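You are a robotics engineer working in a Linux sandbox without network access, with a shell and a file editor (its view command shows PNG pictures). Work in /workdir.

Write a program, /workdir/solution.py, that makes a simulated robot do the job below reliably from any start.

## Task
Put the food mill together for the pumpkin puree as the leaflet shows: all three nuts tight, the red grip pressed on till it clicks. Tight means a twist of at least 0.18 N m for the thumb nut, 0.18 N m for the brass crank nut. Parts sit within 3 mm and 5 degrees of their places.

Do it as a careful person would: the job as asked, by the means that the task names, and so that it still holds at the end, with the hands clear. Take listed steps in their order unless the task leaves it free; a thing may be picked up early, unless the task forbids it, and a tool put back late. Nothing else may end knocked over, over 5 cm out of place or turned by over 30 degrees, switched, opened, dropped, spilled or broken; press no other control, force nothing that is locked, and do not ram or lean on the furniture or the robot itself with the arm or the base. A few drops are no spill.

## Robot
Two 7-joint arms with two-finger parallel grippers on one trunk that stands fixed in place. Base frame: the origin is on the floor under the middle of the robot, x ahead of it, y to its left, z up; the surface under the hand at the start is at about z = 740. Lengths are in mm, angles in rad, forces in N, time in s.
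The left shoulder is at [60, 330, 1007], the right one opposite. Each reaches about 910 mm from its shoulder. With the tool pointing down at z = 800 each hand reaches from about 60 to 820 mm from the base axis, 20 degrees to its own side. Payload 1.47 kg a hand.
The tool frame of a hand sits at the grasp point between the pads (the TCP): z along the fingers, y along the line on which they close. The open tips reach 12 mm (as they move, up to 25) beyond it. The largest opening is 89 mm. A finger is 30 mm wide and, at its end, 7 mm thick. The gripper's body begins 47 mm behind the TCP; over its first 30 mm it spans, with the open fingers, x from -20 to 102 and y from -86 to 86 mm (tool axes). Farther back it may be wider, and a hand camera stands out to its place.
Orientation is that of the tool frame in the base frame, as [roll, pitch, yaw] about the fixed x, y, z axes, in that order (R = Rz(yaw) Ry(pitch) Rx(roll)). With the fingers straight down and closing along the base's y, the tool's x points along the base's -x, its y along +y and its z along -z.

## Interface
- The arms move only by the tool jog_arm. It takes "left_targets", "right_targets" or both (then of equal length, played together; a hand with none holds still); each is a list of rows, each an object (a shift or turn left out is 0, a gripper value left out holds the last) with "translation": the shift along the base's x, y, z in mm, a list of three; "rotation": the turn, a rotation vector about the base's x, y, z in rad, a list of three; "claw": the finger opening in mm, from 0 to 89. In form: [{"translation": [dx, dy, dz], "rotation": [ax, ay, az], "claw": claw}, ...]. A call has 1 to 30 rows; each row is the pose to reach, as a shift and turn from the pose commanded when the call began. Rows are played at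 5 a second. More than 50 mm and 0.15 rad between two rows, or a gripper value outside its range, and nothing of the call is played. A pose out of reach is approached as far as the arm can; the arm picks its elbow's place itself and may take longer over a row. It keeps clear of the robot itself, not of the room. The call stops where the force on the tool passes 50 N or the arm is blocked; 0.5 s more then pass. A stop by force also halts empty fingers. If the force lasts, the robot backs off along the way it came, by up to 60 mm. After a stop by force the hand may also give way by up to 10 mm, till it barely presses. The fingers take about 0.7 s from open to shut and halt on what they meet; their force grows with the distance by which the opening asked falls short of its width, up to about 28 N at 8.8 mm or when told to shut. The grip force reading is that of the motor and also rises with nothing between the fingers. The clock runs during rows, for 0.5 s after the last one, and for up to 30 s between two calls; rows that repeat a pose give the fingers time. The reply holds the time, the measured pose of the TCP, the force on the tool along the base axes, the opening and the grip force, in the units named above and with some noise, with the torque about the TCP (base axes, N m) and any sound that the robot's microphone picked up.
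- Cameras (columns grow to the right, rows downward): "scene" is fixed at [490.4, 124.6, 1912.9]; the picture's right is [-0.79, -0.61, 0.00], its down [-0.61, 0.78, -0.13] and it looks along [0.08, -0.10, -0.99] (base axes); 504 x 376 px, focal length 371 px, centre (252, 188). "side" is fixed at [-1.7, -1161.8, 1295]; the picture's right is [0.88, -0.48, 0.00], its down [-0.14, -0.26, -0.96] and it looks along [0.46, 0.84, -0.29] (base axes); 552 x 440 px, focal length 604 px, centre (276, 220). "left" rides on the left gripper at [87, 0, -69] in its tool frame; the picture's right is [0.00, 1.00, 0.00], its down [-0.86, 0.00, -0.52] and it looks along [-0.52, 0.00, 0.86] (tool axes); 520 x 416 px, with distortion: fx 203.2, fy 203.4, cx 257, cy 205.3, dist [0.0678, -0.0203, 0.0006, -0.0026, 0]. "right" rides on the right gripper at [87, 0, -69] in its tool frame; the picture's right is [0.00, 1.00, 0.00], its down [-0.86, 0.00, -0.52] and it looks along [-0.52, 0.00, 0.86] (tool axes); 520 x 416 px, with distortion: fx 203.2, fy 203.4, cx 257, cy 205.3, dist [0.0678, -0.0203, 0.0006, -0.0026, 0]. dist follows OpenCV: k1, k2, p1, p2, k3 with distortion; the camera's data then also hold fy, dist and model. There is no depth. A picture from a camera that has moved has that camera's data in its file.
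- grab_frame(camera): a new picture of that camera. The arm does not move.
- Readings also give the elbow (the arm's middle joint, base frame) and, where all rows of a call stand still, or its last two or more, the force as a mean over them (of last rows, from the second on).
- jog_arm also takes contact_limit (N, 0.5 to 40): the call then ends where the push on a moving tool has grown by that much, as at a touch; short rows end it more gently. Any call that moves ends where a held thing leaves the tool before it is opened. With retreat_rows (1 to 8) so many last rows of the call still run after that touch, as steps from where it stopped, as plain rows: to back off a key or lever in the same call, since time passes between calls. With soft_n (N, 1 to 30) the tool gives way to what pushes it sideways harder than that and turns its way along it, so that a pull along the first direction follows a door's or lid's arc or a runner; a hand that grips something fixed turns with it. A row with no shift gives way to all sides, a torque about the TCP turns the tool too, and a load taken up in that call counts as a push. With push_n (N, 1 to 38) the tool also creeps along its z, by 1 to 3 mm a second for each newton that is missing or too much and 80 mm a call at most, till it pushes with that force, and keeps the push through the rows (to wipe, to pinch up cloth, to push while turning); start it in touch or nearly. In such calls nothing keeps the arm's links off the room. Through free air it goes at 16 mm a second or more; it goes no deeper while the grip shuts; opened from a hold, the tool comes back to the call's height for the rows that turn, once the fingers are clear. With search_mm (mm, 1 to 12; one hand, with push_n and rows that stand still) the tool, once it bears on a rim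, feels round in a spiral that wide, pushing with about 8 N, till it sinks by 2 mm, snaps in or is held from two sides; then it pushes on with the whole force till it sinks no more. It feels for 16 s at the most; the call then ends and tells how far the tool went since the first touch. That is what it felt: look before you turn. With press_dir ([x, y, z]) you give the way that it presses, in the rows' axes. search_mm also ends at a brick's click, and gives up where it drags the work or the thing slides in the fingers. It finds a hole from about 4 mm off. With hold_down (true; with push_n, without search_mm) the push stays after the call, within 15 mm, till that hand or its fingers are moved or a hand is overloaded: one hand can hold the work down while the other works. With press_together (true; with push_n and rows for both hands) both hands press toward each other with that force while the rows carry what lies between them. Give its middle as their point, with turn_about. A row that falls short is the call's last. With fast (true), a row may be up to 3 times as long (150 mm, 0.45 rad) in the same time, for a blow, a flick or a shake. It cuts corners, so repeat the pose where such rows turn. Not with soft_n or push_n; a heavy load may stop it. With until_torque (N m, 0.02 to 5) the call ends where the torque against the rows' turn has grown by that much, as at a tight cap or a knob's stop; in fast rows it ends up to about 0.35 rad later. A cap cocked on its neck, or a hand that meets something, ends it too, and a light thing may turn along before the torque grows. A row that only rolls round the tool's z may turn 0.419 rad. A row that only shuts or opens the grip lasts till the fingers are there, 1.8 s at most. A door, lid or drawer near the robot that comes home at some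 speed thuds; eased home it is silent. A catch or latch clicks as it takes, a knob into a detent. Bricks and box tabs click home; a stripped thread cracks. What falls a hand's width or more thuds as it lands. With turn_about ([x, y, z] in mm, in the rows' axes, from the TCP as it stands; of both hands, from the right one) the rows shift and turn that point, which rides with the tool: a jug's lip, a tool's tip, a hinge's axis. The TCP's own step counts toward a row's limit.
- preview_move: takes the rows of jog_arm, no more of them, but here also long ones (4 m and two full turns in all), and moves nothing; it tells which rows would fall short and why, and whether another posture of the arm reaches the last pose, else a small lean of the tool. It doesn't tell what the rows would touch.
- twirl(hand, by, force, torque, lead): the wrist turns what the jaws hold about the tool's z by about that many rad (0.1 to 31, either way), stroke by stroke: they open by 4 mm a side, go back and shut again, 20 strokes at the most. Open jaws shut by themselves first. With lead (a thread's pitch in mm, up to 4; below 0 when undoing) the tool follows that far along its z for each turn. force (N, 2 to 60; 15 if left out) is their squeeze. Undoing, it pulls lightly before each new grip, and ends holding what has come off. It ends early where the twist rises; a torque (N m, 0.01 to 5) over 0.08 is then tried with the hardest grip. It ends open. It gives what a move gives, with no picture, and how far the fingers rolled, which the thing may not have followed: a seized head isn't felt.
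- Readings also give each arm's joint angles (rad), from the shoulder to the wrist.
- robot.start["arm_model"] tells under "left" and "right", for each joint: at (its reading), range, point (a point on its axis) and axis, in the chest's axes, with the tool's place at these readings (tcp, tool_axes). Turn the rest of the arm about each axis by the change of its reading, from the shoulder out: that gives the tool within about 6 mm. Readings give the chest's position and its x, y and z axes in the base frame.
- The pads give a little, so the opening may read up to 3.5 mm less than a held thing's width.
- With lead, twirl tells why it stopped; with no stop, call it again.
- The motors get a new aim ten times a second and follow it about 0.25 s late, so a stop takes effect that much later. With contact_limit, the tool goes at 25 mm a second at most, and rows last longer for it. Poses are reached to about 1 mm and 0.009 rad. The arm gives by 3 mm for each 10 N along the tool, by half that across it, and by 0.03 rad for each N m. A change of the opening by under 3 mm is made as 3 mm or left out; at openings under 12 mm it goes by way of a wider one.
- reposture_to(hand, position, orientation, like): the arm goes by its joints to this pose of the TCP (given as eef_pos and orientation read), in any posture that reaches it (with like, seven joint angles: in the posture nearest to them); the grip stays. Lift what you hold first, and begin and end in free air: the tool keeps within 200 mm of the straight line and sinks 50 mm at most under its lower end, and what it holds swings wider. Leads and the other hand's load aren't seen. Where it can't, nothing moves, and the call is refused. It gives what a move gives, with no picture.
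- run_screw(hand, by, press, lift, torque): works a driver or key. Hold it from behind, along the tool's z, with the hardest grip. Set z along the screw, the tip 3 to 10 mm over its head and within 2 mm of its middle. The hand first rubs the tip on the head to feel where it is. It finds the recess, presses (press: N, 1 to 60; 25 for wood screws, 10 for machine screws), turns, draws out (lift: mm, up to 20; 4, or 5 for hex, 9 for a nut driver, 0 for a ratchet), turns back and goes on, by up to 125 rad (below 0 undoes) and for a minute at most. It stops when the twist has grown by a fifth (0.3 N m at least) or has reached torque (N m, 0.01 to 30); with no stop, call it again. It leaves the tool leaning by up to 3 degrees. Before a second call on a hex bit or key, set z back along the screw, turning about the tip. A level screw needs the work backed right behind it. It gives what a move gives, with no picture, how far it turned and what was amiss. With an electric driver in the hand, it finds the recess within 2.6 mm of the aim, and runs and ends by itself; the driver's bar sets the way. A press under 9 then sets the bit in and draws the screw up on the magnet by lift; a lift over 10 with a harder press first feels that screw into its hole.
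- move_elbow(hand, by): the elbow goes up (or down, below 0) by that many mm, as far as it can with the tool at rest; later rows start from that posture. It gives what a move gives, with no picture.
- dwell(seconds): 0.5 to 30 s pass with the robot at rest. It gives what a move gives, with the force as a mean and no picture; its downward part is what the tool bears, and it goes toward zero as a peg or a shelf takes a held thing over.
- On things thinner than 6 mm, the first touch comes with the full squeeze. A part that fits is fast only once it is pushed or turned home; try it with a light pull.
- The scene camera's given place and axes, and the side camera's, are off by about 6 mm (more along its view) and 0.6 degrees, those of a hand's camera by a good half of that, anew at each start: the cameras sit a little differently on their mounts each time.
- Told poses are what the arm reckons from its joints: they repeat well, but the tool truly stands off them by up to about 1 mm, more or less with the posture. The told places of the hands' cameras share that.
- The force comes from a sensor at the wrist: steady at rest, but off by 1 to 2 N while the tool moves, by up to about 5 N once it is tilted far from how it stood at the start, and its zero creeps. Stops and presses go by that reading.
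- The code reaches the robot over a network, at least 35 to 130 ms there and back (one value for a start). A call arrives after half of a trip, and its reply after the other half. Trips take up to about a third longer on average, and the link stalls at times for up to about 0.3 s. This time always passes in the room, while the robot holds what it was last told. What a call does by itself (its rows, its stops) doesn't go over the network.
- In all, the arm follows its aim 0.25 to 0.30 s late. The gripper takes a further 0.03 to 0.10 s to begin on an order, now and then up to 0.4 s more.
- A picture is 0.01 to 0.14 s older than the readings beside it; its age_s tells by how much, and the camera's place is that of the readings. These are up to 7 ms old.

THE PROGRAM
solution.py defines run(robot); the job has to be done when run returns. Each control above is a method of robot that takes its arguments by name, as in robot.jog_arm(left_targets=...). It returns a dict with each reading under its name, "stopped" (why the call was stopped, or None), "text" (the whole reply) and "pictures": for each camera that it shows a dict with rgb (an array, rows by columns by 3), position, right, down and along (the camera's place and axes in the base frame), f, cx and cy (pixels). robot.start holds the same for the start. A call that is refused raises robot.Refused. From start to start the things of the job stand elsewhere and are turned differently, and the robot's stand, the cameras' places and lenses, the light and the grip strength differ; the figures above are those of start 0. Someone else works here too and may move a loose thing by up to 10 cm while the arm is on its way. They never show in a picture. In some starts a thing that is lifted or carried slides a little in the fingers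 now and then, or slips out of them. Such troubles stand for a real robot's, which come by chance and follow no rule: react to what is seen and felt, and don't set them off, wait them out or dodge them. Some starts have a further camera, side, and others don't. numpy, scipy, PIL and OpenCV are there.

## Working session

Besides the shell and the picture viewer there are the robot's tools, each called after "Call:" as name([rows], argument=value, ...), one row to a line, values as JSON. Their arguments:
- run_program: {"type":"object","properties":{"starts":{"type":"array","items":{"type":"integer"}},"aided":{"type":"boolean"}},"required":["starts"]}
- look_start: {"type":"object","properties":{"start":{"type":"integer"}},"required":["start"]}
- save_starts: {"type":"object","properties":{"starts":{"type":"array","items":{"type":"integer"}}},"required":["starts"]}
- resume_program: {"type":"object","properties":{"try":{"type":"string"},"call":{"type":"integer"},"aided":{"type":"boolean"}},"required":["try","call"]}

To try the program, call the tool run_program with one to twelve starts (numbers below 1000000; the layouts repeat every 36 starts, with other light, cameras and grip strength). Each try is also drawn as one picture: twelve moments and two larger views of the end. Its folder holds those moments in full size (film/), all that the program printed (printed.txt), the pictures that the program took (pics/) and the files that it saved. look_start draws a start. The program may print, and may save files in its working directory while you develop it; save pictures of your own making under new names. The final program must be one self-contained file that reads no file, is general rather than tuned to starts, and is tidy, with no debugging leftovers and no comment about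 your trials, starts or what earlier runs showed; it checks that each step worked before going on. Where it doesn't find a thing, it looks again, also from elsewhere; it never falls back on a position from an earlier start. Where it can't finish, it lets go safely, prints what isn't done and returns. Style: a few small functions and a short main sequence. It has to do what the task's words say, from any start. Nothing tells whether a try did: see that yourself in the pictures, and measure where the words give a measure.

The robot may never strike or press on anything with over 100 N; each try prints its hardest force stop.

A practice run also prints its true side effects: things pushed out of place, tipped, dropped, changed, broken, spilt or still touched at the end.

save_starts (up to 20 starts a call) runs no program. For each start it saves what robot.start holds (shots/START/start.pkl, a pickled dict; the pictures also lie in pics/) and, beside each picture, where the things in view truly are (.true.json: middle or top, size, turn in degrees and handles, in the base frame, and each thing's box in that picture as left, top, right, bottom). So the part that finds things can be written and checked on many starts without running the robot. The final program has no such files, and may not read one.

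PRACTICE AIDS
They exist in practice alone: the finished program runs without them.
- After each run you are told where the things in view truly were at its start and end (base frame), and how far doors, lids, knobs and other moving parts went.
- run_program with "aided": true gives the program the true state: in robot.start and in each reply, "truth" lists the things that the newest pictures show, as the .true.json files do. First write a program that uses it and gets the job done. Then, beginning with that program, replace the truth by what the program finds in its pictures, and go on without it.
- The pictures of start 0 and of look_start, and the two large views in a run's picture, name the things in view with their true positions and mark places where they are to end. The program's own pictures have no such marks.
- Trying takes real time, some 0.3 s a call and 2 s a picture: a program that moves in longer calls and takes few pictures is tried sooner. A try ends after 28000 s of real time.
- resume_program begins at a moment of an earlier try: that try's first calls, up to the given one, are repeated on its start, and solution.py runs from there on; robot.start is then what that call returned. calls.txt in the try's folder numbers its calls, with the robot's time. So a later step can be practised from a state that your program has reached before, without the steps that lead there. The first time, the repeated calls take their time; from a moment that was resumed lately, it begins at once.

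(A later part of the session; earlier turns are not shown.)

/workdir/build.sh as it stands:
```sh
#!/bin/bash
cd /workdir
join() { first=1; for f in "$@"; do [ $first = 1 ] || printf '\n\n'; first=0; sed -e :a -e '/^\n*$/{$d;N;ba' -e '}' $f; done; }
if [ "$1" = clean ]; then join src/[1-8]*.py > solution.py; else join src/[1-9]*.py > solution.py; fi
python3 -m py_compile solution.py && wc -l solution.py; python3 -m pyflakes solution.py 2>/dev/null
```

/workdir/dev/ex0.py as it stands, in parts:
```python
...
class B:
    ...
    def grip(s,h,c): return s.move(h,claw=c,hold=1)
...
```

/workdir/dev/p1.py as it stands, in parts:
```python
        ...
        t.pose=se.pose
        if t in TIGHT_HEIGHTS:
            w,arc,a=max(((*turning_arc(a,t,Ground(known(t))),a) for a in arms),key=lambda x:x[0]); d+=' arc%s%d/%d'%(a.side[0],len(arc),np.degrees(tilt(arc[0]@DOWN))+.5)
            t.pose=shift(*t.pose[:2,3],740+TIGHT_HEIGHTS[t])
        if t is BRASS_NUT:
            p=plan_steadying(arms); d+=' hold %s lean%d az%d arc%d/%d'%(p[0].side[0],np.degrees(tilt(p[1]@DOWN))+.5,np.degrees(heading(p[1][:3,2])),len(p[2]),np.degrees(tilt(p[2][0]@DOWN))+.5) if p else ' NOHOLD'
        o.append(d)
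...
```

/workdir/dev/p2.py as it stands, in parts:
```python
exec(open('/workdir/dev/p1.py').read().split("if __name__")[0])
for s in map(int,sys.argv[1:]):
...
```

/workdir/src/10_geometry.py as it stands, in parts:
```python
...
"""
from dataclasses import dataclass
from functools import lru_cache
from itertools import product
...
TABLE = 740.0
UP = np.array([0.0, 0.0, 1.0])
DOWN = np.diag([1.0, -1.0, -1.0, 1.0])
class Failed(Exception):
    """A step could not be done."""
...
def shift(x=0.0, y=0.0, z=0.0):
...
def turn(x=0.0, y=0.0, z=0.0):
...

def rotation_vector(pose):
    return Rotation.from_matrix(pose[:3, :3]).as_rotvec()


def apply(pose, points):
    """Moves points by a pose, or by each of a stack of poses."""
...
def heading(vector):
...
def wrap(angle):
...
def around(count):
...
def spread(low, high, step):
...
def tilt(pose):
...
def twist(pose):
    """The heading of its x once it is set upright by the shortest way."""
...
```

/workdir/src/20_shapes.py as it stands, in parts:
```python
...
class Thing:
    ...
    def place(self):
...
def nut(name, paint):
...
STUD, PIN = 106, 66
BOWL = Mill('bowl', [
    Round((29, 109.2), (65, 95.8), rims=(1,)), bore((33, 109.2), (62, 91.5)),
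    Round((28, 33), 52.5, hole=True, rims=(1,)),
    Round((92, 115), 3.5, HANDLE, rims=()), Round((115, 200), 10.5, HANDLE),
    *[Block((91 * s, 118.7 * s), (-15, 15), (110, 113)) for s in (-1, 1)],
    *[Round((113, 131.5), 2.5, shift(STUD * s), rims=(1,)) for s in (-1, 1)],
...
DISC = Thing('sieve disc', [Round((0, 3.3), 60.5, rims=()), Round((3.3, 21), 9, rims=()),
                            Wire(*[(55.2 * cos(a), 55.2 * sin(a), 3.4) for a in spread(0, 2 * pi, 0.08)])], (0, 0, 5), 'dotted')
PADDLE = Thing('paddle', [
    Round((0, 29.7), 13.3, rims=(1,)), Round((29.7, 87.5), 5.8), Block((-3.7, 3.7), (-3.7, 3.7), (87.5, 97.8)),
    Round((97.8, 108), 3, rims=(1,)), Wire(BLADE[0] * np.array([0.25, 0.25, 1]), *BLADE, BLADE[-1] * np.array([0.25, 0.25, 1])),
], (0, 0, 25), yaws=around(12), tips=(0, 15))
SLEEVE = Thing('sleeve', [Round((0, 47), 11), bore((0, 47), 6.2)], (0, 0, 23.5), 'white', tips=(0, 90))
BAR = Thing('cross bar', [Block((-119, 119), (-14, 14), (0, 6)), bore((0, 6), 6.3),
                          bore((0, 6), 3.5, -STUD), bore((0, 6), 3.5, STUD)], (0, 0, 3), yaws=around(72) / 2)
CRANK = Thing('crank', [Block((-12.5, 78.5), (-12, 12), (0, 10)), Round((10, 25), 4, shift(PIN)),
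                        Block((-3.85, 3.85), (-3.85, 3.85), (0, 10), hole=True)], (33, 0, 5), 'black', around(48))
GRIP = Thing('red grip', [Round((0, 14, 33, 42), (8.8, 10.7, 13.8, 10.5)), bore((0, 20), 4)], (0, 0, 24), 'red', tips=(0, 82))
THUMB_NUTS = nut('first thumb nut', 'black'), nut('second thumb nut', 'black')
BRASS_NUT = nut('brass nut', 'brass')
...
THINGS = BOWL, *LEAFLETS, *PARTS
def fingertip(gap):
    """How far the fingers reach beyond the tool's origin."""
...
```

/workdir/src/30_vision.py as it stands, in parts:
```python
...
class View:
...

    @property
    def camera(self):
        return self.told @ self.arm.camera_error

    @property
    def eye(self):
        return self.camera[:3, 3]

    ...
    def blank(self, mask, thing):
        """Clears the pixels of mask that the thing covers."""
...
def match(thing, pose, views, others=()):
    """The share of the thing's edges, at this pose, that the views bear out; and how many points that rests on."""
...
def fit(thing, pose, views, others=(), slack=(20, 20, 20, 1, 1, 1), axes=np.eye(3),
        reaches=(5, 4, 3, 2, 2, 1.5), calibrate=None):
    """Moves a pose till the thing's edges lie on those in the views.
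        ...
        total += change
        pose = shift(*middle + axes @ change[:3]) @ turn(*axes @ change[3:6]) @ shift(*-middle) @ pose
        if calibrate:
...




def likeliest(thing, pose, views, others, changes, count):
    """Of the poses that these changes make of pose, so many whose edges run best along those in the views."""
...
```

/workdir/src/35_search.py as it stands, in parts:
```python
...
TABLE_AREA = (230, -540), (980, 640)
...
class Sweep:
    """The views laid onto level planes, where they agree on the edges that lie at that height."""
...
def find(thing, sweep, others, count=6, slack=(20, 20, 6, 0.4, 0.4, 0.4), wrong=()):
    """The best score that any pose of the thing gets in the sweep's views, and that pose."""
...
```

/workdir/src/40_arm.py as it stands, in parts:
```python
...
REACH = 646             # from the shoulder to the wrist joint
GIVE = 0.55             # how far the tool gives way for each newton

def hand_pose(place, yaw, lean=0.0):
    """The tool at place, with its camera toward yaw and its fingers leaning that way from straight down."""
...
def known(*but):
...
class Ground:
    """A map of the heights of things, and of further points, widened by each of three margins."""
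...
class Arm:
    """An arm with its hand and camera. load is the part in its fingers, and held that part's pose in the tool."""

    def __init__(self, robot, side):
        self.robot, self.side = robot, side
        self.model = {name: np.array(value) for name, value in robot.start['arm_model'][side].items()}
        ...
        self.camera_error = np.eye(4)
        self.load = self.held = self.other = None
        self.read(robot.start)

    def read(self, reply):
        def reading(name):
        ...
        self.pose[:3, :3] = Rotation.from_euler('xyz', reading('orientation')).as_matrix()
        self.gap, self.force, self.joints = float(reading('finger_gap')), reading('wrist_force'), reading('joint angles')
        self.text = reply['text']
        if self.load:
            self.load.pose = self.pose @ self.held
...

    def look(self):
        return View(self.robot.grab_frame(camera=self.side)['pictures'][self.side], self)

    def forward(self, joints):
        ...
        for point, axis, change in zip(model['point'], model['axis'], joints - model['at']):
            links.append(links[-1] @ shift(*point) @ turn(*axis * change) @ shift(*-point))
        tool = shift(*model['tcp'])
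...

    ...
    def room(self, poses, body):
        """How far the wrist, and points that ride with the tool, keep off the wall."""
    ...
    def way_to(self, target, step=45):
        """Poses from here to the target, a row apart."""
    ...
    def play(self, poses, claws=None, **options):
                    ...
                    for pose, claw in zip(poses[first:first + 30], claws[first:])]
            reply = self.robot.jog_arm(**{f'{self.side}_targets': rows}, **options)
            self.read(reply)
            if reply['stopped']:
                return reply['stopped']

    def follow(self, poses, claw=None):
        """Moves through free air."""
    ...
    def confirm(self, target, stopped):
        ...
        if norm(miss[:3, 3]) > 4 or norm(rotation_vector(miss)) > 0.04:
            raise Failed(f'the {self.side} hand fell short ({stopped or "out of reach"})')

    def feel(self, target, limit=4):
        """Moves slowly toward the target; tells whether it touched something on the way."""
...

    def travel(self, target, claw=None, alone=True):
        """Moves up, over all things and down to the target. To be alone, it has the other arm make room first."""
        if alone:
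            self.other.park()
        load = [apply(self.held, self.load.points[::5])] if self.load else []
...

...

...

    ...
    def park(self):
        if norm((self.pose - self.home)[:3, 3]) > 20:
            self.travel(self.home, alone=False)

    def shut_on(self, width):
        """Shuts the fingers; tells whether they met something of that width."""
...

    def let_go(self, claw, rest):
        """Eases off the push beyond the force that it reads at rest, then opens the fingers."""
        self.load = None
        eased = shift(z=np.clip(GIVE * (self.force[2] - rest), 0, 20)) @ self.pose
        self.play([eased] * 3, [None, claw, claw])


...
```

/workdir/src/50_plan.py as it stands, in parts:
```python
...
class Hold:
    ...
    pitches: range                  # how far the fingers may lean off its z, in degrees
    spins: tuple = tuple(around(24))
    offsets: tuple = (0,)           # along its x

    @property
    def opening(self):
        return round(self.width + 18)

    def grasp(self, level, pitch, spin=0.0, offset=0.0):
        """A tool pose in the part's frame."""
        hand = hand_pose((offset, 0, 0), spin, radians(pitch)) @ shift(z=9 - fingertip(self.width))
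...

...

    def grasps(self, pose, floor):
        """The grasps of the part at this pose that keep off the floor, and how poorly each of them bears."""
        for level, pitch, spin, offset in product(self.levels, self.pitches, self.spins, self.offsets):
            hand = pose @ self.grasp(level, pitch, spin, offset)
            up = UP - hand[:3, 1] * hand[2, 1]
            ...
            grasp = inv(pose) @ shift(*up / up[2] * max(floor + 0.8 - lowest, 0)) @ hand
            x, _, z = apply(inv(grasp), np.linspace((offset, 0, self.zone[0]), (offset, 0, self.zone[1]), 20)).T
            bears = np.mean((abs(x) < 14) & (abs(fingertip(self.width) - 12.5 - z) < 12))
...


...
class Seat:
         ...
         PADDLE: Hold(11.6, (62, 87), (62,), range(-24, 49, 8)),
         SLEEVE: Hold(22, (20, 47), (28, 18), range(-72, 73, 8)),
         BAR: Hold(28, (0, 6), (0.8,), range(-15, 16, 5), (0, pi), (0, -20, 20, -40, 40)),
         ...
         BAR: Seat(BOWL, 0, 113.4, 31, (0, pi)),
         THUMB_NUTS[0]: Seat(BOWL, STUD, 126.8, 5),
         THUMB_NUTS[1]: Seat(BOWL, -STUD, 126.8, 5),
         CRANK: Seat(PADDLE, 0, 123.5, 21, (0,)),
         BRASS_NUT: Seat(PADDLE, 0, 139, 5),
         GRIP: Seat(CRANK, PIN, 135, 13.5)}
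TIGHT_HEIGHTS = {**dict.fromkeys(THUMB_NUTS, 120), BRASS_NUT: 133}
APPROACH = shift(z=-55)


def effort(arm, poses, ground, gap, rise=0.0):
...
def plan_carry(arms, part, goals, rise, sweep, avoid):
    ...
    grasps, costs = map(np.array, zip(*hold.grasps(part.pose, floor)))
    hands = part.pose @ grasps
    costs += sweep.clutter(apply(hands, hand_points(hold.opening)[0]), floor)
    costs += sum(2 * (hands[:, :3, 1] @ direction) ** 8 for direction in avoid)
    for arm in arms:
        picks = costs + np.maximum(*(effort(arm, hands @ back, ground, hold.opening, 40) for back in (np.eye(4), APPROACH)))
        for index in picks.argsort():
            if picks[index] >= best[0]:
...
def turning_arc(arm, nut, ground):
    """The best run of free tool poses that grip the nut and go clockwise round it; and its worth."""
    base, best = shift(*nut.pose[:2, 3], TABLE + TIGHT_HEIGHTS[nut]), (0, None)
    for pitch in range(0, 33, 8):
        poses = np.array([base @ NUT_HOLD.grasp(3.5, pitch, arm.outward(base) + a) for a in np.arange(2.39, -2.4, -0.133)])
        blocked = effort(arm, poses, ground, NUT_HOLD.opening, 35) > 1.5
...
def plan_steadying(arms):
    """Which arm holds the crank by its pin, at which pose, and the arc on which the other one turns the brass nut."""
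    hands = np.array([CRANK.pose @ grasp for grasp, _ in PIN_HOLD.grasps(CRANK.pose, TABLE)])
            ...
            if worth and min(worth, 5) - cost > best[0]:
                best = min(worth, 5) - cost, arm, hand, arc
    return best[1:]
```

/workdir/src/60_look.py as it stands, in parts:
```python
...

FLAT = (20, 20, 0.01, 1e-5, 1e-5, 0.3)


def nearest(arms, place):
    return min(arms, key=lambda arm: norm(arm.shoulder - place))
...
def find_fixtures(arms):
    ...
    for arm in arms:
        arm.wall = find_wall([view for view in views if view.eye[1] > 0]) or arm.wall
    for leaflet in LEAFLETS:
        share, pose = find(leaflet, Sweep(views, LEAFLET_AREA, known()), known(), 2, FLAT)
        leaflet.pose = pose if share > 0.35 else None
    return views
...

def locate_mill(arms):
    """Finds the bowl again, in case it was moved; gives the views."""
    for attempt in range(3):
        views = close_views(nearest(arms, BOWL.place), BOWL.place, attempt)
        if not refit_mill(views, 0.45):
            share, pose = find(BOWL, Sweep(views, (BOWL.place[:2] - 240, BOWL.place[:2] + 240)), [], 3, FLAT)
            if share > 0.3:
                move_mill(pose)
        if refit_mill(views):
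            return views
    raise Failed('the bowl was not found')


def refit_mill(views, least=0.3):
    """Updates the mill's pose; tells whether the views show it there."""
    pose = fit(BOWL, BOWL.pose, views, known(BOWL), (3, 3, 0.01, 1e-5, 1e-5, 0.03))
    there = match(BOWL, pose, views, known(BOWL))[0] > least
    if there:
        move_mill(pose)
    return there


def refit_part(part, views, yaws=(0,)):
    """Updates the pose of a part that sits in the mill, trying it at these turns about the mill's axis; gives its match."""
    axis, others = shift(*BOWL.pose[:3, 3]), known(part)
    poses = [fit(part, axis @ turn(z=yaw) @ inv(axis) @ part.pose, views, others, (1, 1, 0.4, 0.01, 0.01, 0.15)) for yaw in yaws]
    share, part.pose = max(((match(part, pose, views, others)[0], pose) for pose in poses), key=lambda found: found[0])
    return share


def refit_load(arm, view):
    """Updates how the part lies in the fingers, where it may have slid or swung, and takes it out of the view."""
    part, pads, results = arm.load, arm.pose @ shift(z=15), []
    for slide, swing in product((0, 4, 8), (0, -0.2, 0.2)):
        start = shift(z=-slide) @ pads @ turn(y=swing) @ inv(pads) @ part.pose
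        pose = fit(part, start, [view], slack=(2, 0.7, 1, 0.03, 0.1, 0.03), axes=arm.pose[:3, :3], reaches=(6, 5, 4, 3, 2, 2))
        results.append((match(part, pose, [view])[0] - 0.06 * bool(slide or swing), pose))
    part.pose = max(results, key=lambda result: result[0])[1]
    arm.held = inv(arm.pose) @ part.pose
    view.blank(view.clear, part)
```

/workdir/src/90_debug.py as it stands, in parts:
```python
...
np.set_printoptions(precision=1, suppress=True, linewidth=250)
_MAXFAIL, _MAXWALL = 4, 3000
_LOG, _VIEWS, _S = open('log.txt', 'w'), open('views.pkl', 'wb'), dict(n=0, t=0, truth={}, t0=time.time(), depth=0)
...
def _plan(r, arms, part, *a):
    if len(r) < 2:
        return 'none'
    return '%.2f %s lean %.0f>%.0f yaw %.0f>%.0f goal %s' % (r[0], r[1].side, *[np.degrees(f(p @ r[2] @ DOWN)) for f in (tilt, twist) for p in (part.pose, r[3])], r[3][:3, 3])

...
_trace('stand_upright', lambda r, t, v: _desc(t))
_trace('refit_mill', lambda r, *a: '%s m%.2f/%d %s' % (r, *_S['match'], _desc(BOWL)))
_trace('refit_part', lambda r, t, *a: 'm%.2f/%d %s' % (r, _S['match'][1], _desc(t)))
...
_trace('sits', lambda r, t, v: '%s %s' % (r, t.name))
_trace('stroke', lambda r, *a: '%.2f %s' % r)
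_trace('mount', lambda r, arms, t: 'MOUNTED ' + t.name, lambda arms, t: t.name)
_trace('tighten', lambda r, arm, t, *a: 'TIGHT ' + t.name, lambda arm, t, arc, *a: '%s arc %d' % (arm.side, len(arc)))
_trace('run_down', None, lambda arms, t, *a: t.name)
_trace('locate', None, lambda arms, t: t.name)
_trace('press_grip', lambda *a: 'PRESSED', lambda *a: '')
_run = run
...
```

View /workdir/v/a.png

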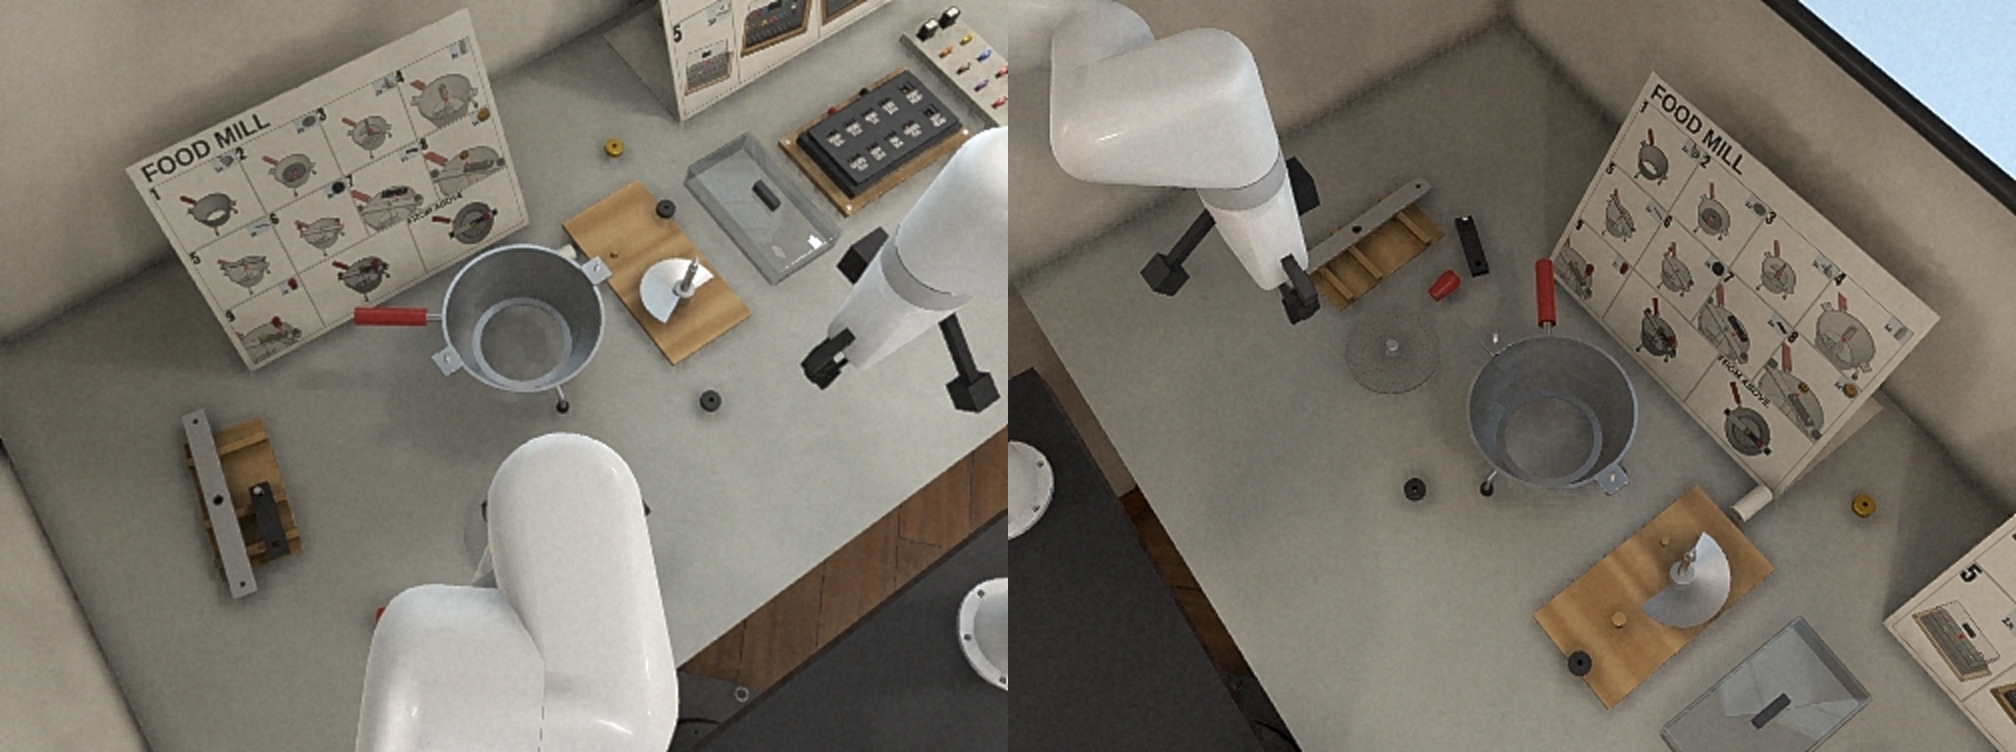

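```bash
cd /workdir && cp -r src src_old2 && python3 - <<'EOF'
def edit(p,*pairs):
    s=open(p).read()
    for a,b in pairs:
        assert s.count(a)==1,(p,a,s.count(a))
        s=s.replace(a,b)
    open(p,'w').write(s)
edit('src/10_geometry.py',("from dataclasses import dataclass\n","from contextlib import suppress\nfrom dataclasses import dataclass\n"),
("def rotation_vector(pose):",'''def about(point, motion):
    """The motion, or each of a stack, made about this point instead of the origin."""
    return shift(*point) @ motion @ shift(*-np.array(point))


def rotation_vector(pose):'''))
edit('src/30_vision.py',
("pose = shift(*middle + axes @ change[:3]) @ turn(*axes @ change[3:6]) @ shift(*-middle) @ pose","pose = shift(*axes @ change[:3]) @ about(middle, turn(*axes @ change[3:6])) @ pose"),
('''def likeliest(''','''def best_fit(thing, starts, views, others, slack):
    """The best match that a fit from any of these poses comes to, and its pose."""
    poses = [fit(thing, start, views, others, slack) for start in starts]
    return max(((match(thing, pose, views, others)[0], pose) for pose in poses), key=lambda found: found[0])


def likeliest('''))
edit('src/40_arm.py',
("GIVE = 0.55 ","GIVE = 0.5  "),
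('''    """An arm with its hand and camera. load is the part in its fingers, and held that part's pose in the tool."""''',
'''    """An arm with its hand and camera.

    load is the part in its fingers, held that part's pose in the tool, and origin the pose that it was taken from.
    """'''),
('''        self.load = self.held = self.other = None
        self.read(robot.start)
''','''        self.load = self.held = self.origin = self.other = None
        self.steadying = False
        self.read(robot.start)
        self.rest = self.wrench
'''),
('''        self.gap, self.force, self.joints = float(reading('finger_gap')), reading('wrist_force'), reading('joint angles')
        self.text = reply['text']
''','''        self.gap, self.joints = float(reading('finger_gap')), reading('joint angles')
        self.wrench, self.text = np.r_[reading('wrist_force'), reading('torque')], reply['text']
'''),
('''    def look(self):''','''    @property
    def strain(self):
        """The force and torque on the tool, beyond what it last read in free air."""
        return self.wrench - self.rest

    def look(self):'''),
("links.append(links[-1] @ shift(*point) @ turn(*axis * change) @ shift(*-point))","links.append(links[-1] @ about(point, turn(*axis * change)))"),
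('''            reply = self.robot.jog_arm(**{f'{self.side}_targets': rows}, **options)
''','''            try:
                reply = self.robot.jog_arm(**{f'{self.side}_targets': rows}, **options)
            except self.robot.Refused as reason:
                raise Failed(f'a move of the {self.side} hand was refused ({reason})')
'''),
('''or "out of reach"})')
''','''or "out of reach"})')
        self.rest = self.wrench
'''),
('''    def travel(self, target, claw=None, alone=True):
        """Moves up, over all things and down to the target. To be alone, it has the other arm make room first."""
        if alone:
            self.other.park()''','''    def rise(self, height):
        self.follow(self.way_to(shift(z=height) @ self.pose, 15))

    def travel(self, target, claw=None):
        """Moves up, over all things and down to the target, once the other arm has made room."""
        if target is not self.home and not self.other.steadying:
            self.other.park()'''),
("self.travel(self.home, alone=False)","self.travel(self.home)"),
('''    def let_go(self, claw, rest):
        """Eases off the push beyond the force that it reads at rest, then opens the fingers."""
        self.load = None
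        eased = shift(z=np.clip(GIVE * (self.force[2] - rest), 0, 20)) @ self.pose
        self.play([eased] * 3, [None, claw, claw])
''','''    def let_go(self, more=18):
        """Eases off the force on the tool, then opens the fingers by so much."""
        self.load, self.steadying, claw = None, False, min(self.gap + more, 89)
        eased = shift(*np.clip(GIVE * self.strain[:3], (-4, -4, 0), (4, 4, 20))) @ self.pose
        self.play([eased] * 3, [None, claw, claw])
'''))
edit('src/50_plan.py',
('''    offsets: tuple = (0,)           # along its x
''','''    offsets: tuple = (0,)           # along its x
    twins: tuple = (np.eye(4),)     # the ways round that serve alike
'''),
('''        for level, pitch, spin, offset in product(self.levels, self.pitches, self.spins, self.offsets):
            hand = pose @ self.grasp(level, pitch, spin, offset)''','''        for twin, level, pitch, spin, offset in product(self.twins, self.levels, self.pitches, self.spins, self.offsets):
            hand = pose @ twin @ self.grasp(level, pitch, spin, offset)'''),
("apply(inv(grasp), np.linspace","apply(inv(grasp) @ twin, np.linspace"),
('''    spins: tuple = tuple(around(24))

    @property
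    def pose(self):''','''    spins: tuple = tuple(around(24))
    travel: float = 0               # how far it goes down when it is fastened

    @property
    def home(self):
        return shift(z=-self.travel) @ self.pose

    @property
    def pose(self):'''),
("range(-72, 73, 8)),","range(-88, 89, 8), twins=(np.eye(4), shift(z=47) @ DOWN)),"),
("Seat(BOWL, STUD, 126.8, 5)","Seat(BOWL, STUD, 126.8, 5, travel=6.8)"),
("Seat(BOWL, -STUD, 126.8, 5)","Seat(BOWL, -STUD, 126.8, 5, travel=6.8)"),
("Seat(PADDLE, 0, 139, 5)","Seat(PADDLE, 0, 139, 5, travel=5.5)"),
("Seat(CRANK, PIN, 135, 13.5)","Seat(CRANK, PIN, 135, 13.5, travel=1.5)"),
("TIGHT_HEIGHTS = {**dict.fromkeys(THUMB_NUTS, 120), BRASS_NUT: 133}\n",""),
("APPROACH = shift(z=-55)\n","APPROACH = shift(z=-55)\nNOTCH = 0.133           # the turn between the poses of an arc\n"),
('''    hands = part.pose @ grasps
''','''    hands, goals = part.pose @ grasps, np.concatenate([goals @ twin for twin in hold.twins])
'''),
("base, best = shift(*nut.pose[:2, 3], TABLE + TIGHT_HEIGHTS[nut]), (0, None)","base, best = shift(*SEATS[nut].home[:3, 3]), (0, None)"),
("np.arange(2.39, -2.4, -0.133)","np.arange(2.39, -2.4, -NOTCH)"))
s=open('src/60_look.py').read()
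s=s[:s.index("def locate_mill")]+'''def locate_mill(arms):
    """Finds the bowl again, in case it was moved; gives close views of it."""
    for attempt in range(4):
        views = close_views(nearest(arms, BOWL.place), BOWL.place, attempt)
        if refit_mill(views, 0.45 - 0.04 * attempt):
            return views
        share, pose = find(BOWL, Sweep(overview(arms, attempt), TABLE_AREA), [], 3, FLAT)
        if share > 0.2:
            move_mill(pose)
    raise Failed('the bowl was not found')


def refit_mill(views, least=0.3):
    """Updates the mill's pose, which may have been nudged; tells whether the views bear it out."""
    others = [thing for thing in known(BOWL) if not thing.mounted]
    if match(BOWL, BOWL.pose, views, others)[1] < 100:
        return True
    starts = likeliest(BOWL, BOWL.pose, views, others, about(BOWL.pose[:3, 3], NUDGES), 3)
    share, pose = best_fit(BOWL, [BOWL.pose, *starts], views, others, (3, 3, 0.01, 1e-5, 1e-5, 0.03))
    if share > least:
        move_mill(pose)
    return share > least


def refit_part(part, views):
    """Updates the pose of a part in the mill, which may have turned or gone down; gives its match."""
    seat = SEATS[part]
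    starts = [shift(z=-down) @ seat.pose for down in {0, seat.travel / 2, seat.travel}]
    if part in (PADDLE, CRANK):
        starts = [part.pose, *likeliest(part, part.pose, views, (), about(BOWL.pose[:3, 3], TURNS), 3)]
    share, pose = best_fit(part, starts, views, known(part), (1, 1, 0.4, 0.01, 0.01, 0.15))
    if share > 0.25:
        if part is CRANK and GRIP.mounted:
            GRIP.pose = pose @ inv(part.pose) @ GRIP.pose
        part.pose = pose
    return share


def inspect(arm, *parts):
    """Takes a look to update the poses of the mill and of these parts in it."""
    view = arm.look()
    if not refit_mill([view]):
        raise Failed('the bowl is not where it was')
    for part in parts:
        if refit_part(part, [view]) < 0.25:
            raise Failed(f'the {part.name} is not in its place')


def refit_load(arm, view):
    """Updates how the part lies in the fingers, where it may have slid or swung, and takes it out of the view."""
    part, pads, results = arm.load, arm.pose @ shift(z=15), []
    for index, (slide, swing) in enumerate([(0, 0), *product((0, 4, 8), (0, -0.2, 0.2))]):
        start = shift(z=-slide) @ pads @ turn(y=swing) @ inv(pads) @ part.pose
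        slack = (2, 0.7, 1, 0.03, 0.1, 0.03) if index else (2, 0.7, 0.4, 0.015, 0.015, 0.03)
        pose = fit(part, start, [view], slack=slack, axes=arm.pose[:3, :3], reaches=(6, 5, 4, 3, 2, 2))
        results.append((match(part, pose, [view])[0] - 0.06 * bool(index), pose))
    part.pose = max(results, key=lambda result: result[0])[1]
    arm.held = inv(arm.pose) @ part.pose
    view.blank(view.clear, part)
'''
s=s.replace("FLAT = (20, 20, 0.01, 1e-5, 1e-5, 0.3)\n","""FLAT = (20, 20, 0.01, 1e-5, 1e-5, 0.3)
NUDGES = np.array([shift(x, y) @ turn(z=yaw / 50) for x, y, yaw in product(range(-18, 19, 2), range(-18, 19, 2), range(-8, 9))])
TURNS = np.array([turn(z=yaw) for yaw in around(240)])
""")
s=s.replace('''    for arm in arms:
        arm.wall = find_wall([view for view in views if view.eye[1] > 0]) or arm.wall
''','''    wall = find_wall([view for view in views if view.eye[1] > 0])
    for arm in arms:
        arm.wall = wall or arm.wall
''')
open('src/60_look.py','w').write(s)
EOF
cat > src/70_steps.py <<'EOF'
# ---------------------------------------------------------------- putting parts in place

def pick(arm, part, grasp, views, avoid):
    """Takes the part up. Where the fingers land on something, the way that they close is added to avoid."""
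    hold, others = HOLDS[part], known(part)
    arm.travel(part.pose @ grasp @ APPROACH, hold.opening)
    view, lean = arm.look(), 0.1 if tilt(part.pose) > 0.02 else 1e-4
    pose = fit(part, part.pose, [view, *views], others, (3, 3, 2, lean, lean, 0.1))
    if match(part, pose, [view], others)[0] < 0.2:
        raise Failed(f'the {part.name} is not where it was')
    part.pose = pose
    if arm.feel(pose @ grasp):
        if norm((arm.pose - pose @ grasp)[:3, 3]) > 0.35 * np.ptp(hold.zone):
            avoid.append(arm.pose[:3, 1])
            raise Failed(f'something is in the way beside the {part.name}')
        arm.play([shift(z=1) @ arm.pose])
    if not arm.shut_on(hold.width):
        raise Failed(f'the fingers missed the {part.name}')
    arm.load, arm.held, arm.origin = part, inv(arm.pose) @ pose, pose


def set_down(arm, goal):
    """Puts the held part on the table."""
    arm.travel(shift(z=25) @ goal @ inv(arm.held))
    refit_load(arm, arm.look())
    arm.feel(shift(z=-20) @ goal @ inv(arm.held), 3)
    arm.let_go()


def line_up(arm, spin):
    """Looks at the held part and the mill; gives the tool pose at which the part is on its seat."""
    view, seat = arm.look(), SEATS[arm.load]
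    refit_load(arm, view)
    if not refit_mill([view]):
        raise Failed('the bowl is not where it was')
    if seat.host is not BOWL:
        refit_part(seat.host, [view])
    return seat.pose @ spin @ inv(arm.held)


def insert(arm, goal):
    """Lowers the held part onto its seat and lets go."""
    part = arm.load
    seat = SEATS[part]
    spin, hover = inv(seat.pose) @ goal, shift(z=seat.entry + 6)
    arm.travel(shift(z=max(seat.entry + 25, 125 - seat.height)) @ goal @ inv(arm.held))
    for _ in range(3):
        arm.feel(hover @ line_up(arm, spin))
        target = line_up(arm, spin)
        arm.follow(arm.way_to(hover @ target))
        if lower(arm, target[2, 3]):
            arm.let_go()
            return
        arm.play(arm.way_to(shift(z=target[2, 3] + seat.entry + 20 - arm.pose[2, 3]) @ arm.pose, 10))
    raise Failed(f'the {part.name} does not go onto its seat')


def lower(arm, height):
    """Feels down, and for the hole where it meets a rim, till the tool bears at this height; tells whether it does."""
    for _ in range(4):
        if not arm.feel(shift(z=height - 7 - arm.pose[2, 3]) @ arm.pose):
            return False
        if arm.pose[2, 3] < height + 1.8:
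            return True
        before = arm.pose[2, 3]
        held = arm.play([arm.pose] * 3, push_n=6, search_mm=3, press_dir=[0, 0, -1])
        if arm.pose[2, 3] < height + (3.5 if held else 1.8):
            return True
        if arm.pose[2, 3] > before - 2:
            return False
    return False


def sits(part, views):
    """Whether the views show the part on its seat; if so, it is taken to be there."""
    before, seat = part.pose, SEATS[part]
    part.pose, part.mounted = seat.pose, True
    part.mounted = refit_mill(views) and refit_part(part, views) > 0.25
    if not part.mounted:
        part.pose = before
    elif part is BAR:
        part.pose = seat.pose
    return part.mounted


def carry(arms, part, avoid):
    """Takes the part to its seat, or to a stopover where it can't get there as it lies."""
    seat, views = SEATS[part], locate(arms, part)
    sweep = Sweep(views, (part.place[:2] - 90, part.place[:2] + 90), known())
    goals = np.array([seat.pose @ turn(z=spin) for spin in seat.spins])
    plan, direct = plan_carry(arms, part, goals, seat.entry + 25, sweep, avoid), True
    if plan[0] > 4:
        middle = Sweep(close_views(nearest(arms, part.place), np.array([470, 0, 0])), ((300, -330), (690, 330)), known())
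        for tip in part.tips[-1:] if part is GRIP else (0, part.tips[-1]):
            other = plan_carry(arms, part, stopovers(part, tip, middle), 40, sweep, avoid)
            if other[0] + 1 < plan[0]:
                plan, direct = other, False
    if plan[0] == np.inf:
        raise Failed(f'the {part.name} lies where no hand can take it')
    _, arm, grasp, goal = plan
    pick(arm, part, grasp, views, avoid)
    (insert if direct else set_down)(arm, goal)
    arm.rise(45)
    if direct and not sits(part, [arm.look()]):
        raise Failed(f'the {part.name} is not seen on its seat')


# ---------------------------------------------------------------- fastening

TIGHT = 0.2             # the torque in N m that a nut has to stand


def pivot(pose):
    """The point between the fingertips through which the axis of a gripped nut runs."""
    return apply(pose, (0, 0, fingertip(NUT_HOLD.width) - 9))


def strokes(arm, arc, push, most):
    """Turns the nut between the fingers by so much at most, in steps that shorten as the torque grows.

    The hand gives way sideways, lest it drag the mill. Tells whether the nut got tight.
    """
    stride, last = 3 if tilt(arc[0] @ DOWN) < 0.01 else 1, len(arc) - 1
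    at, torque, surplus = len(arc) // 2, TIGHT, 0
    while most > 0 and surplus < 0.12:
        back = shift(*(pivot(arm.pose) - pivot(arc[0]))[:2]) @ arc
        arm.follow([*back[at:0:-stride], back[0]])
        if not arm.shut_on(NUT_HOLD.width):
            raise Failed('the nut is not between the fingers')
        at = 0
        while at < last and most > 0 and surplus < 0.12:
            count = min(int(np.clip(50 * (TIGHT + 0.05 - torque), 2, 12)), last - at)
            eased = pivot(arm.pose) + GIVE * (arm.strain[:3] - push * UP)
            step = shift(*eased - pivot(arc[0])) @ arc[at:at + count + 1]
            if arm.play([*step[:-1:stride], step[-1], step[-1]]):
                raise Failed('the hand was stopped while it turned a nut')
            torque = arm.strain[5] + np.cross(arm.pose[:3, 3] - pivot(arm.pose), arm.strain[:3])[2] / 1000
            at, most, surplus = at + count, most - count * NOTCH, max(surplus + torque - TIGHT, 0)
        arm.let_go(12)
    return surplus >= 0.12


def screw(arm, nut, arc, push, most):
    """Brings the fingers round the nut and turns it along the arc; tells whether it is down and tight."""
    middle = len(arc) // 2
    arm.travel(shift(z=35) @ arc[middle], NUT_HOLD.opening)
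    inspect(arm, nut)
    arc = shift(*(nut.pose[:3, 3] - pivot(arc[0]))[:2]) @ arc
    if arm.feel(arc[middle]):
        raise Failed(f'the fingers do not get round the {nut.name}')
    tight = strokes(arm, arc, push, most)
    arm.rise(35)
    arm.follow(arm.way_to(shift(z=35) @ arc[middle]))
    inspect(arm, nut)
    return tight and nut.pose[2, 3] < SEATS[nut].pose[2, 3] - 2


def screw_alone(arms, nut, push, most):
    """Turns the nut with the arm that has more room round it."""
    ground = Ground(known(nut))
    (worth, arc), arm = max(((turning_arc(arm, nut, ground), arm) for arm in arms), key=lambda plan: plan[0][0])
    if not worth:
        raise Failed(f'no hand can turn the {nut.name}')
    return screw(arm, nut, arc, push, most)


def fasten_bar(arms, nut):
    if not screw_alone(arms, nut, 3, 60):
        raise Failed(f'the {nut.name} did not get tight')


def fasten_crank(arms, nut):
    """Runs the brass nut down, then tightens it while the other hand holds the crank by its pin."""
    if nut.pose[2, 3] > SEATS[nut].pose[2, 3] - 2:
        screw_alone(arms, nut, 10, 30)
    set_crank(arms, 0.15)
    plan = plan_steadying(arms)
    if not plan:
        raise Failed('no hand can hold the crank')
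    helper, grasp, arc = plan
    helper.travel(CRANK.pose @ grasp @ APPROACH, 30)
    inspect(helper, CRANK)
    if helper.feel(CRANK.pose @ grasp) or not helper.shut_on(PIN_HOLD.width):
        raise Failed('the fingers missed the crank')
    helper.steadying = True
    if not screw(helper.other, nut, arc, 10, 50):
        raise Failed(f'the {nut.name} did not get tight')
    helper.other.park()
    helper.let_go()
    helper.follow(helper.way_to(helper.pose @ APPROACH, 15))


def set_crank(arms, tolerance):
    """Turns the crank, and the paddle with it, till it lies along the bar."""
    for _ in range(7):
        views = locate_mill(arms)
        if refit_part(CRANK, views) < 0.25:
            raise Failed('the crank is not in its place')
        play = wrap(twist(CRANK.pose) - twist(PADDLE.pose)) if refit_part(PADDLE, views) > 0.25 else 0
        off = wrap(twist(BOWL.pose) - twist(CRANK.pose) + np.clip(play, -0.14, 0.14) / 2)
        if abs(off) < tolerance:
            return
        swing = about(BOWL.pose[:3, 3], np.array([turn(z=a) for a in spread(0, np.clip(off, -1.2, 1.2), 0.06)]))
        sweep = Sweep(views, (CRANK.place[:2] - 90, CRANK.place[:2] + 90), known())
        plan = plan_carry(arms, CRANK, swing[-1:] @ CRANK.pose, 40, sweep, [])
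        if plan[0] == np.inf:
            raise Failed('no hand can turn the crank')
        _, arm, grasp, _ = plan
        arm.travel(CRANK.pose @ grasp @ APPROACH, HOLDS[CRANK].opening)
        if arm.feel(CRANK.pose @ grasp) or not arm.shut_on(HOLDS[CRANK].width):
            raise Failed('the fingers missed the crank')
        arm.play(shift(*GIVE * arm.strain[:3]) @ swing @ arm.pose)
        arm.let_go()
        arm.rise(45)
    raise Failed('the crank does not stay along the bar')


def fasten_grip(arms, grip):
    """Presses the grip on with shut fingers, harder and harder till it clicks."""
    top = shift(*apply(grip.pose, (0, 0, 42)))
    hands = np.array([top @ hand_pose((0, 0, 0), yaw, lean) @ shift(z=-fingertip(0))
                      for yaw, lean in product(around(24), radians((0, 8, 16)))])
    costs = np.array([effort(arm, hands, Ground(known(grip)), 0, 20) for arm in arms])
    which, index = np.unravel_index(costs.argmin(), costs.shape)
    arm, hand = arms[which], inv(top) @ hands[index]
    arm.travel(shift(z=30) @ top @ hand, 0)
    inspect(arm, CRANK, grip)
    top = shift(*apply(grip.pose, (0, 0, 42)))
    arm.follow(arm.way_to(shift(z=8) @ top @ hand))
    if not arm.feel(shift(z=-8) @ top @ hand):
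        raise Failed(f'the fingers missed the {grip.name}')
    for force in range(12, 37, 4):
        arm.play([arm.pose] * 8, push_n=force, press_dir=[0, 0, -1])
        clicked = 'click' in arm.text
        if clicked:
            break
    arm.play(arm.way_to(shift(z=GIVE * force + 25) @ arm.pose, 4))
    if not clicked:
        raise Failed(f'the {grip.name} did not click')
EOF
cat > src/80_run.py <<'EOF'
# ---------------------------------------------------------------- the job

STEPS = [(DISC, None), (PADDLE, None), (SLEEVE, None), (BAR, None), *[(nut, fasten_bar) for nut in THUMB_NUTS],
         (CRANK, None), (BRASS_NUT, fasten_crank), (GRIP, fasten_grip)]


def withdraw(arms):
    """Puts back what the hands carry, lets go of all else and takes them out of the way."""
    for arm in sorted(arms, key=lambda arm: arm.steadying):
        if arm.load:
            with suppress(Failed):
                set_down(arm, arm.origin)
        if arm.load:
            arm.feel(shift(z=TABLE - arm.pose[2, 3]) @ arm.pose)
        arm.let_go()
        arm.park()


def assemble(arms, part, fasten):
    """Mounts a part and fastens it, trying again after mishaps."""
    avoid = []
    for _ in range(8):
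        try:
            if not part.mounted:
                carry(arms, part, avoid)
            if part.mounted:
                return fasten and fasten(arms, part)
        except Failed as trouble:
            print(f'Trying again: {trouble}.')
            withdraw(arms)
            sits(part, locate_mill(arms))
    raise Failed(f'the {part.name} could not be fitted')


def run(robot):
    arms = left, right = Arm(robot, 'left'), Arm(robot, 'right')
    left.other, right.other = right, left
    for thing in THINGS:
        thing.pose, thing.mounted = None, False
    to_do = list(STEPS)
    try:
        find_parts(find_fixtures(arms))
        while to_do:
            assemble(arms, *to_do[0])
            del to_do[0]
        set_crank(arms, radians(2))
    except Failed as trouble:
        print(f'Not done: {", ".join(part.name for part, _ in to_do) or "the crank along the bar"} ({trouble}).')
    with suppress(Failed):
        withdraw(arms)
EOF
python3 - <<'EOF'
def edit(p,*pairs):
    s=open(p).read()
    for a,b in pairs:
        assert s.count(a)==1,(p,a,s.count(a))
        s=s.replace(a,b)
    open(p,'w').write(s)
edit('/workdir/src/50_plan.py',("best = min(worth, 5) - cost, arm, hand, arc","best = min(worth, 5) - cost, arm, inv(CRANK.pose) @ hand, arc"),("by its pin, at which pose, and","by its pin, with which grasp, and"))
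edit('/workdir/src/90_debug.py',
("_trace('refit_mill', lambda r, *a: '%s m%.2f/%d %s' % (r, *_S['match'], _desc(BOWL)))","""_bf = best_fit


def best_fit(*a):
    r = _bf(*a)
    _S['match'] = r[0], _S['match'][1]
    return r


_trace('refit_mill', lambda r, *a: '%s m%.2f/%d %s' % (r, *_S['match'], _desc(BOWL)))"""),
("_trace('stroke', lambda r, *a: '%.2f %s' % r)\n",""),
("_trace('mount', lambda r, arms, t: 'MOUNTED ' + t.name, lambda arms, t: t.name)","_trace('assemble', lambda r, arms, t, f: 'DONE ' + t.name, lambda arms, t, f: t.name)"),
("_trace('tighten', lambda r, arm, t, *a: 'TIGHT ' + t.name, lambda arm, t, arc, *a: '%s arc %d' % (arm.side, len(arc)))\n_trace('run_down', None, lambda arms, t, *a: t.name)","_trace('screw', lambda r, arm, t, *a: '%s %s' % (r, t.name), lambda arm, t, arc, *a: '%s arc %d pitch %.0f' % (arm.side, len(arc), np.degrees(tilt(arc[0] @ DOWN))))\n_trace('set_crank', lambda *a: 'SET', lambda *a: '')\n_trace('carry')"),
("_trace('press_grip', lambda *a: 'PRESSED', lambda *a: '')","for _n in 'fasten_bar', 'fasten_crank', 'fasten_grip':\n    _trace(_n, None, lambda *a: '')\nSTEPS = [(p, f and globals()[f.__name__]) for p, f in STEPS]"),
("return 'none'\n    return '%.2f %s lean","return 'none'\n    return '%.2f %s lean"))
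s=open('/workdir/dev/p1.py').read().replace("if t in TIGHT_HEIGHTS:","if 'nut' in t.name:").replace("t.pose=shift(*t.pose[:2,3],740+TIGHT_HEIGHTS[t])","t.pose=se.home").replace("tilt(p[1]@DOWN)","tilt(CRANK.pose@p[1]@DOWN)").replace("heading(p[1][:3,2])","heading((CRANK.pose@p[1])[:3,2])")
open('/workdir/dev/p1.py','w').write(s)
EOF
./build.sh; export OMP_NUM_THREADS=1;  python3 dev/p2.py 1 | head -6 & python3 dev/p1.py 2 3; wait
```

```text
1668 solution.py
1 0:NONE self R4.7(15>15) via0 NONE via90 R2.9(15>15)
1 30:NONE self NONE via0 NONE via90 NONE
1 60:R4.7(58>32) self R2.6(23>23) via0 R3.9(29>64) via90 R1.8(23>18)
1 90:R3.4(18>72) self R2.1(34>34) via0 R3.4(25>64) via90 R1.8(34>34)
1 120:R4.5(29>64) self R2.5(17>17) via0 R3.6(29>64) via90 R1.9(15>15)
1 150:NONE self R2.1(15>15) via0 NONE via90 R1.6(15>15)
2 dis L0.7(7>7) | pad R0.4(0>0) | sle NONE/via90 R1.1(12>17) R3.1(57>31) | bar L1.2(0>0) | nut R0.9(15>15) arcr37/0 | nut R0.7(7>7) arcl37/0 | cra L1.3(0>0) | nut R1.1(24>23) arcl37/0 hold r lean64 az90 arc14/0 | gri L2.2(17>72) 8s
3 dis L0.7(7>8) | pad R0.4(0>0) | sle R0.7(0>0) | bar L1.2(0>0) | nut R0.6(7>7) arcl37/0 | nut R1.1(7>8) arcl37/0 | cra L1.3(0>0) | nut R0.9(7>8) arcl37/0 hold r lean72 az59 arc25/0 | gri L2.3(14>72) 6sTraceback (most recent call last):
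  File "/workdir/dev/p2.py", line 11, in <module>
    print(s,d,flush=True)
    ~~~~~^^^^^^^^^^^^^^^^
BrokenPipeError: [Errno 32] Broken pipe
Exception ignored on flushing sys.stdout:
BrokenPipeError: [Errno 32] Broken pipe
```

```bash
cd /workdir && sed -i 's/_MAXFAIL, _MAXWALL = 4, 3000/_MAXFAIL, _MAXWALL = 4, 4500/' src/90_debug.py && ./build.sh
```

```text
1668 solution.py
```

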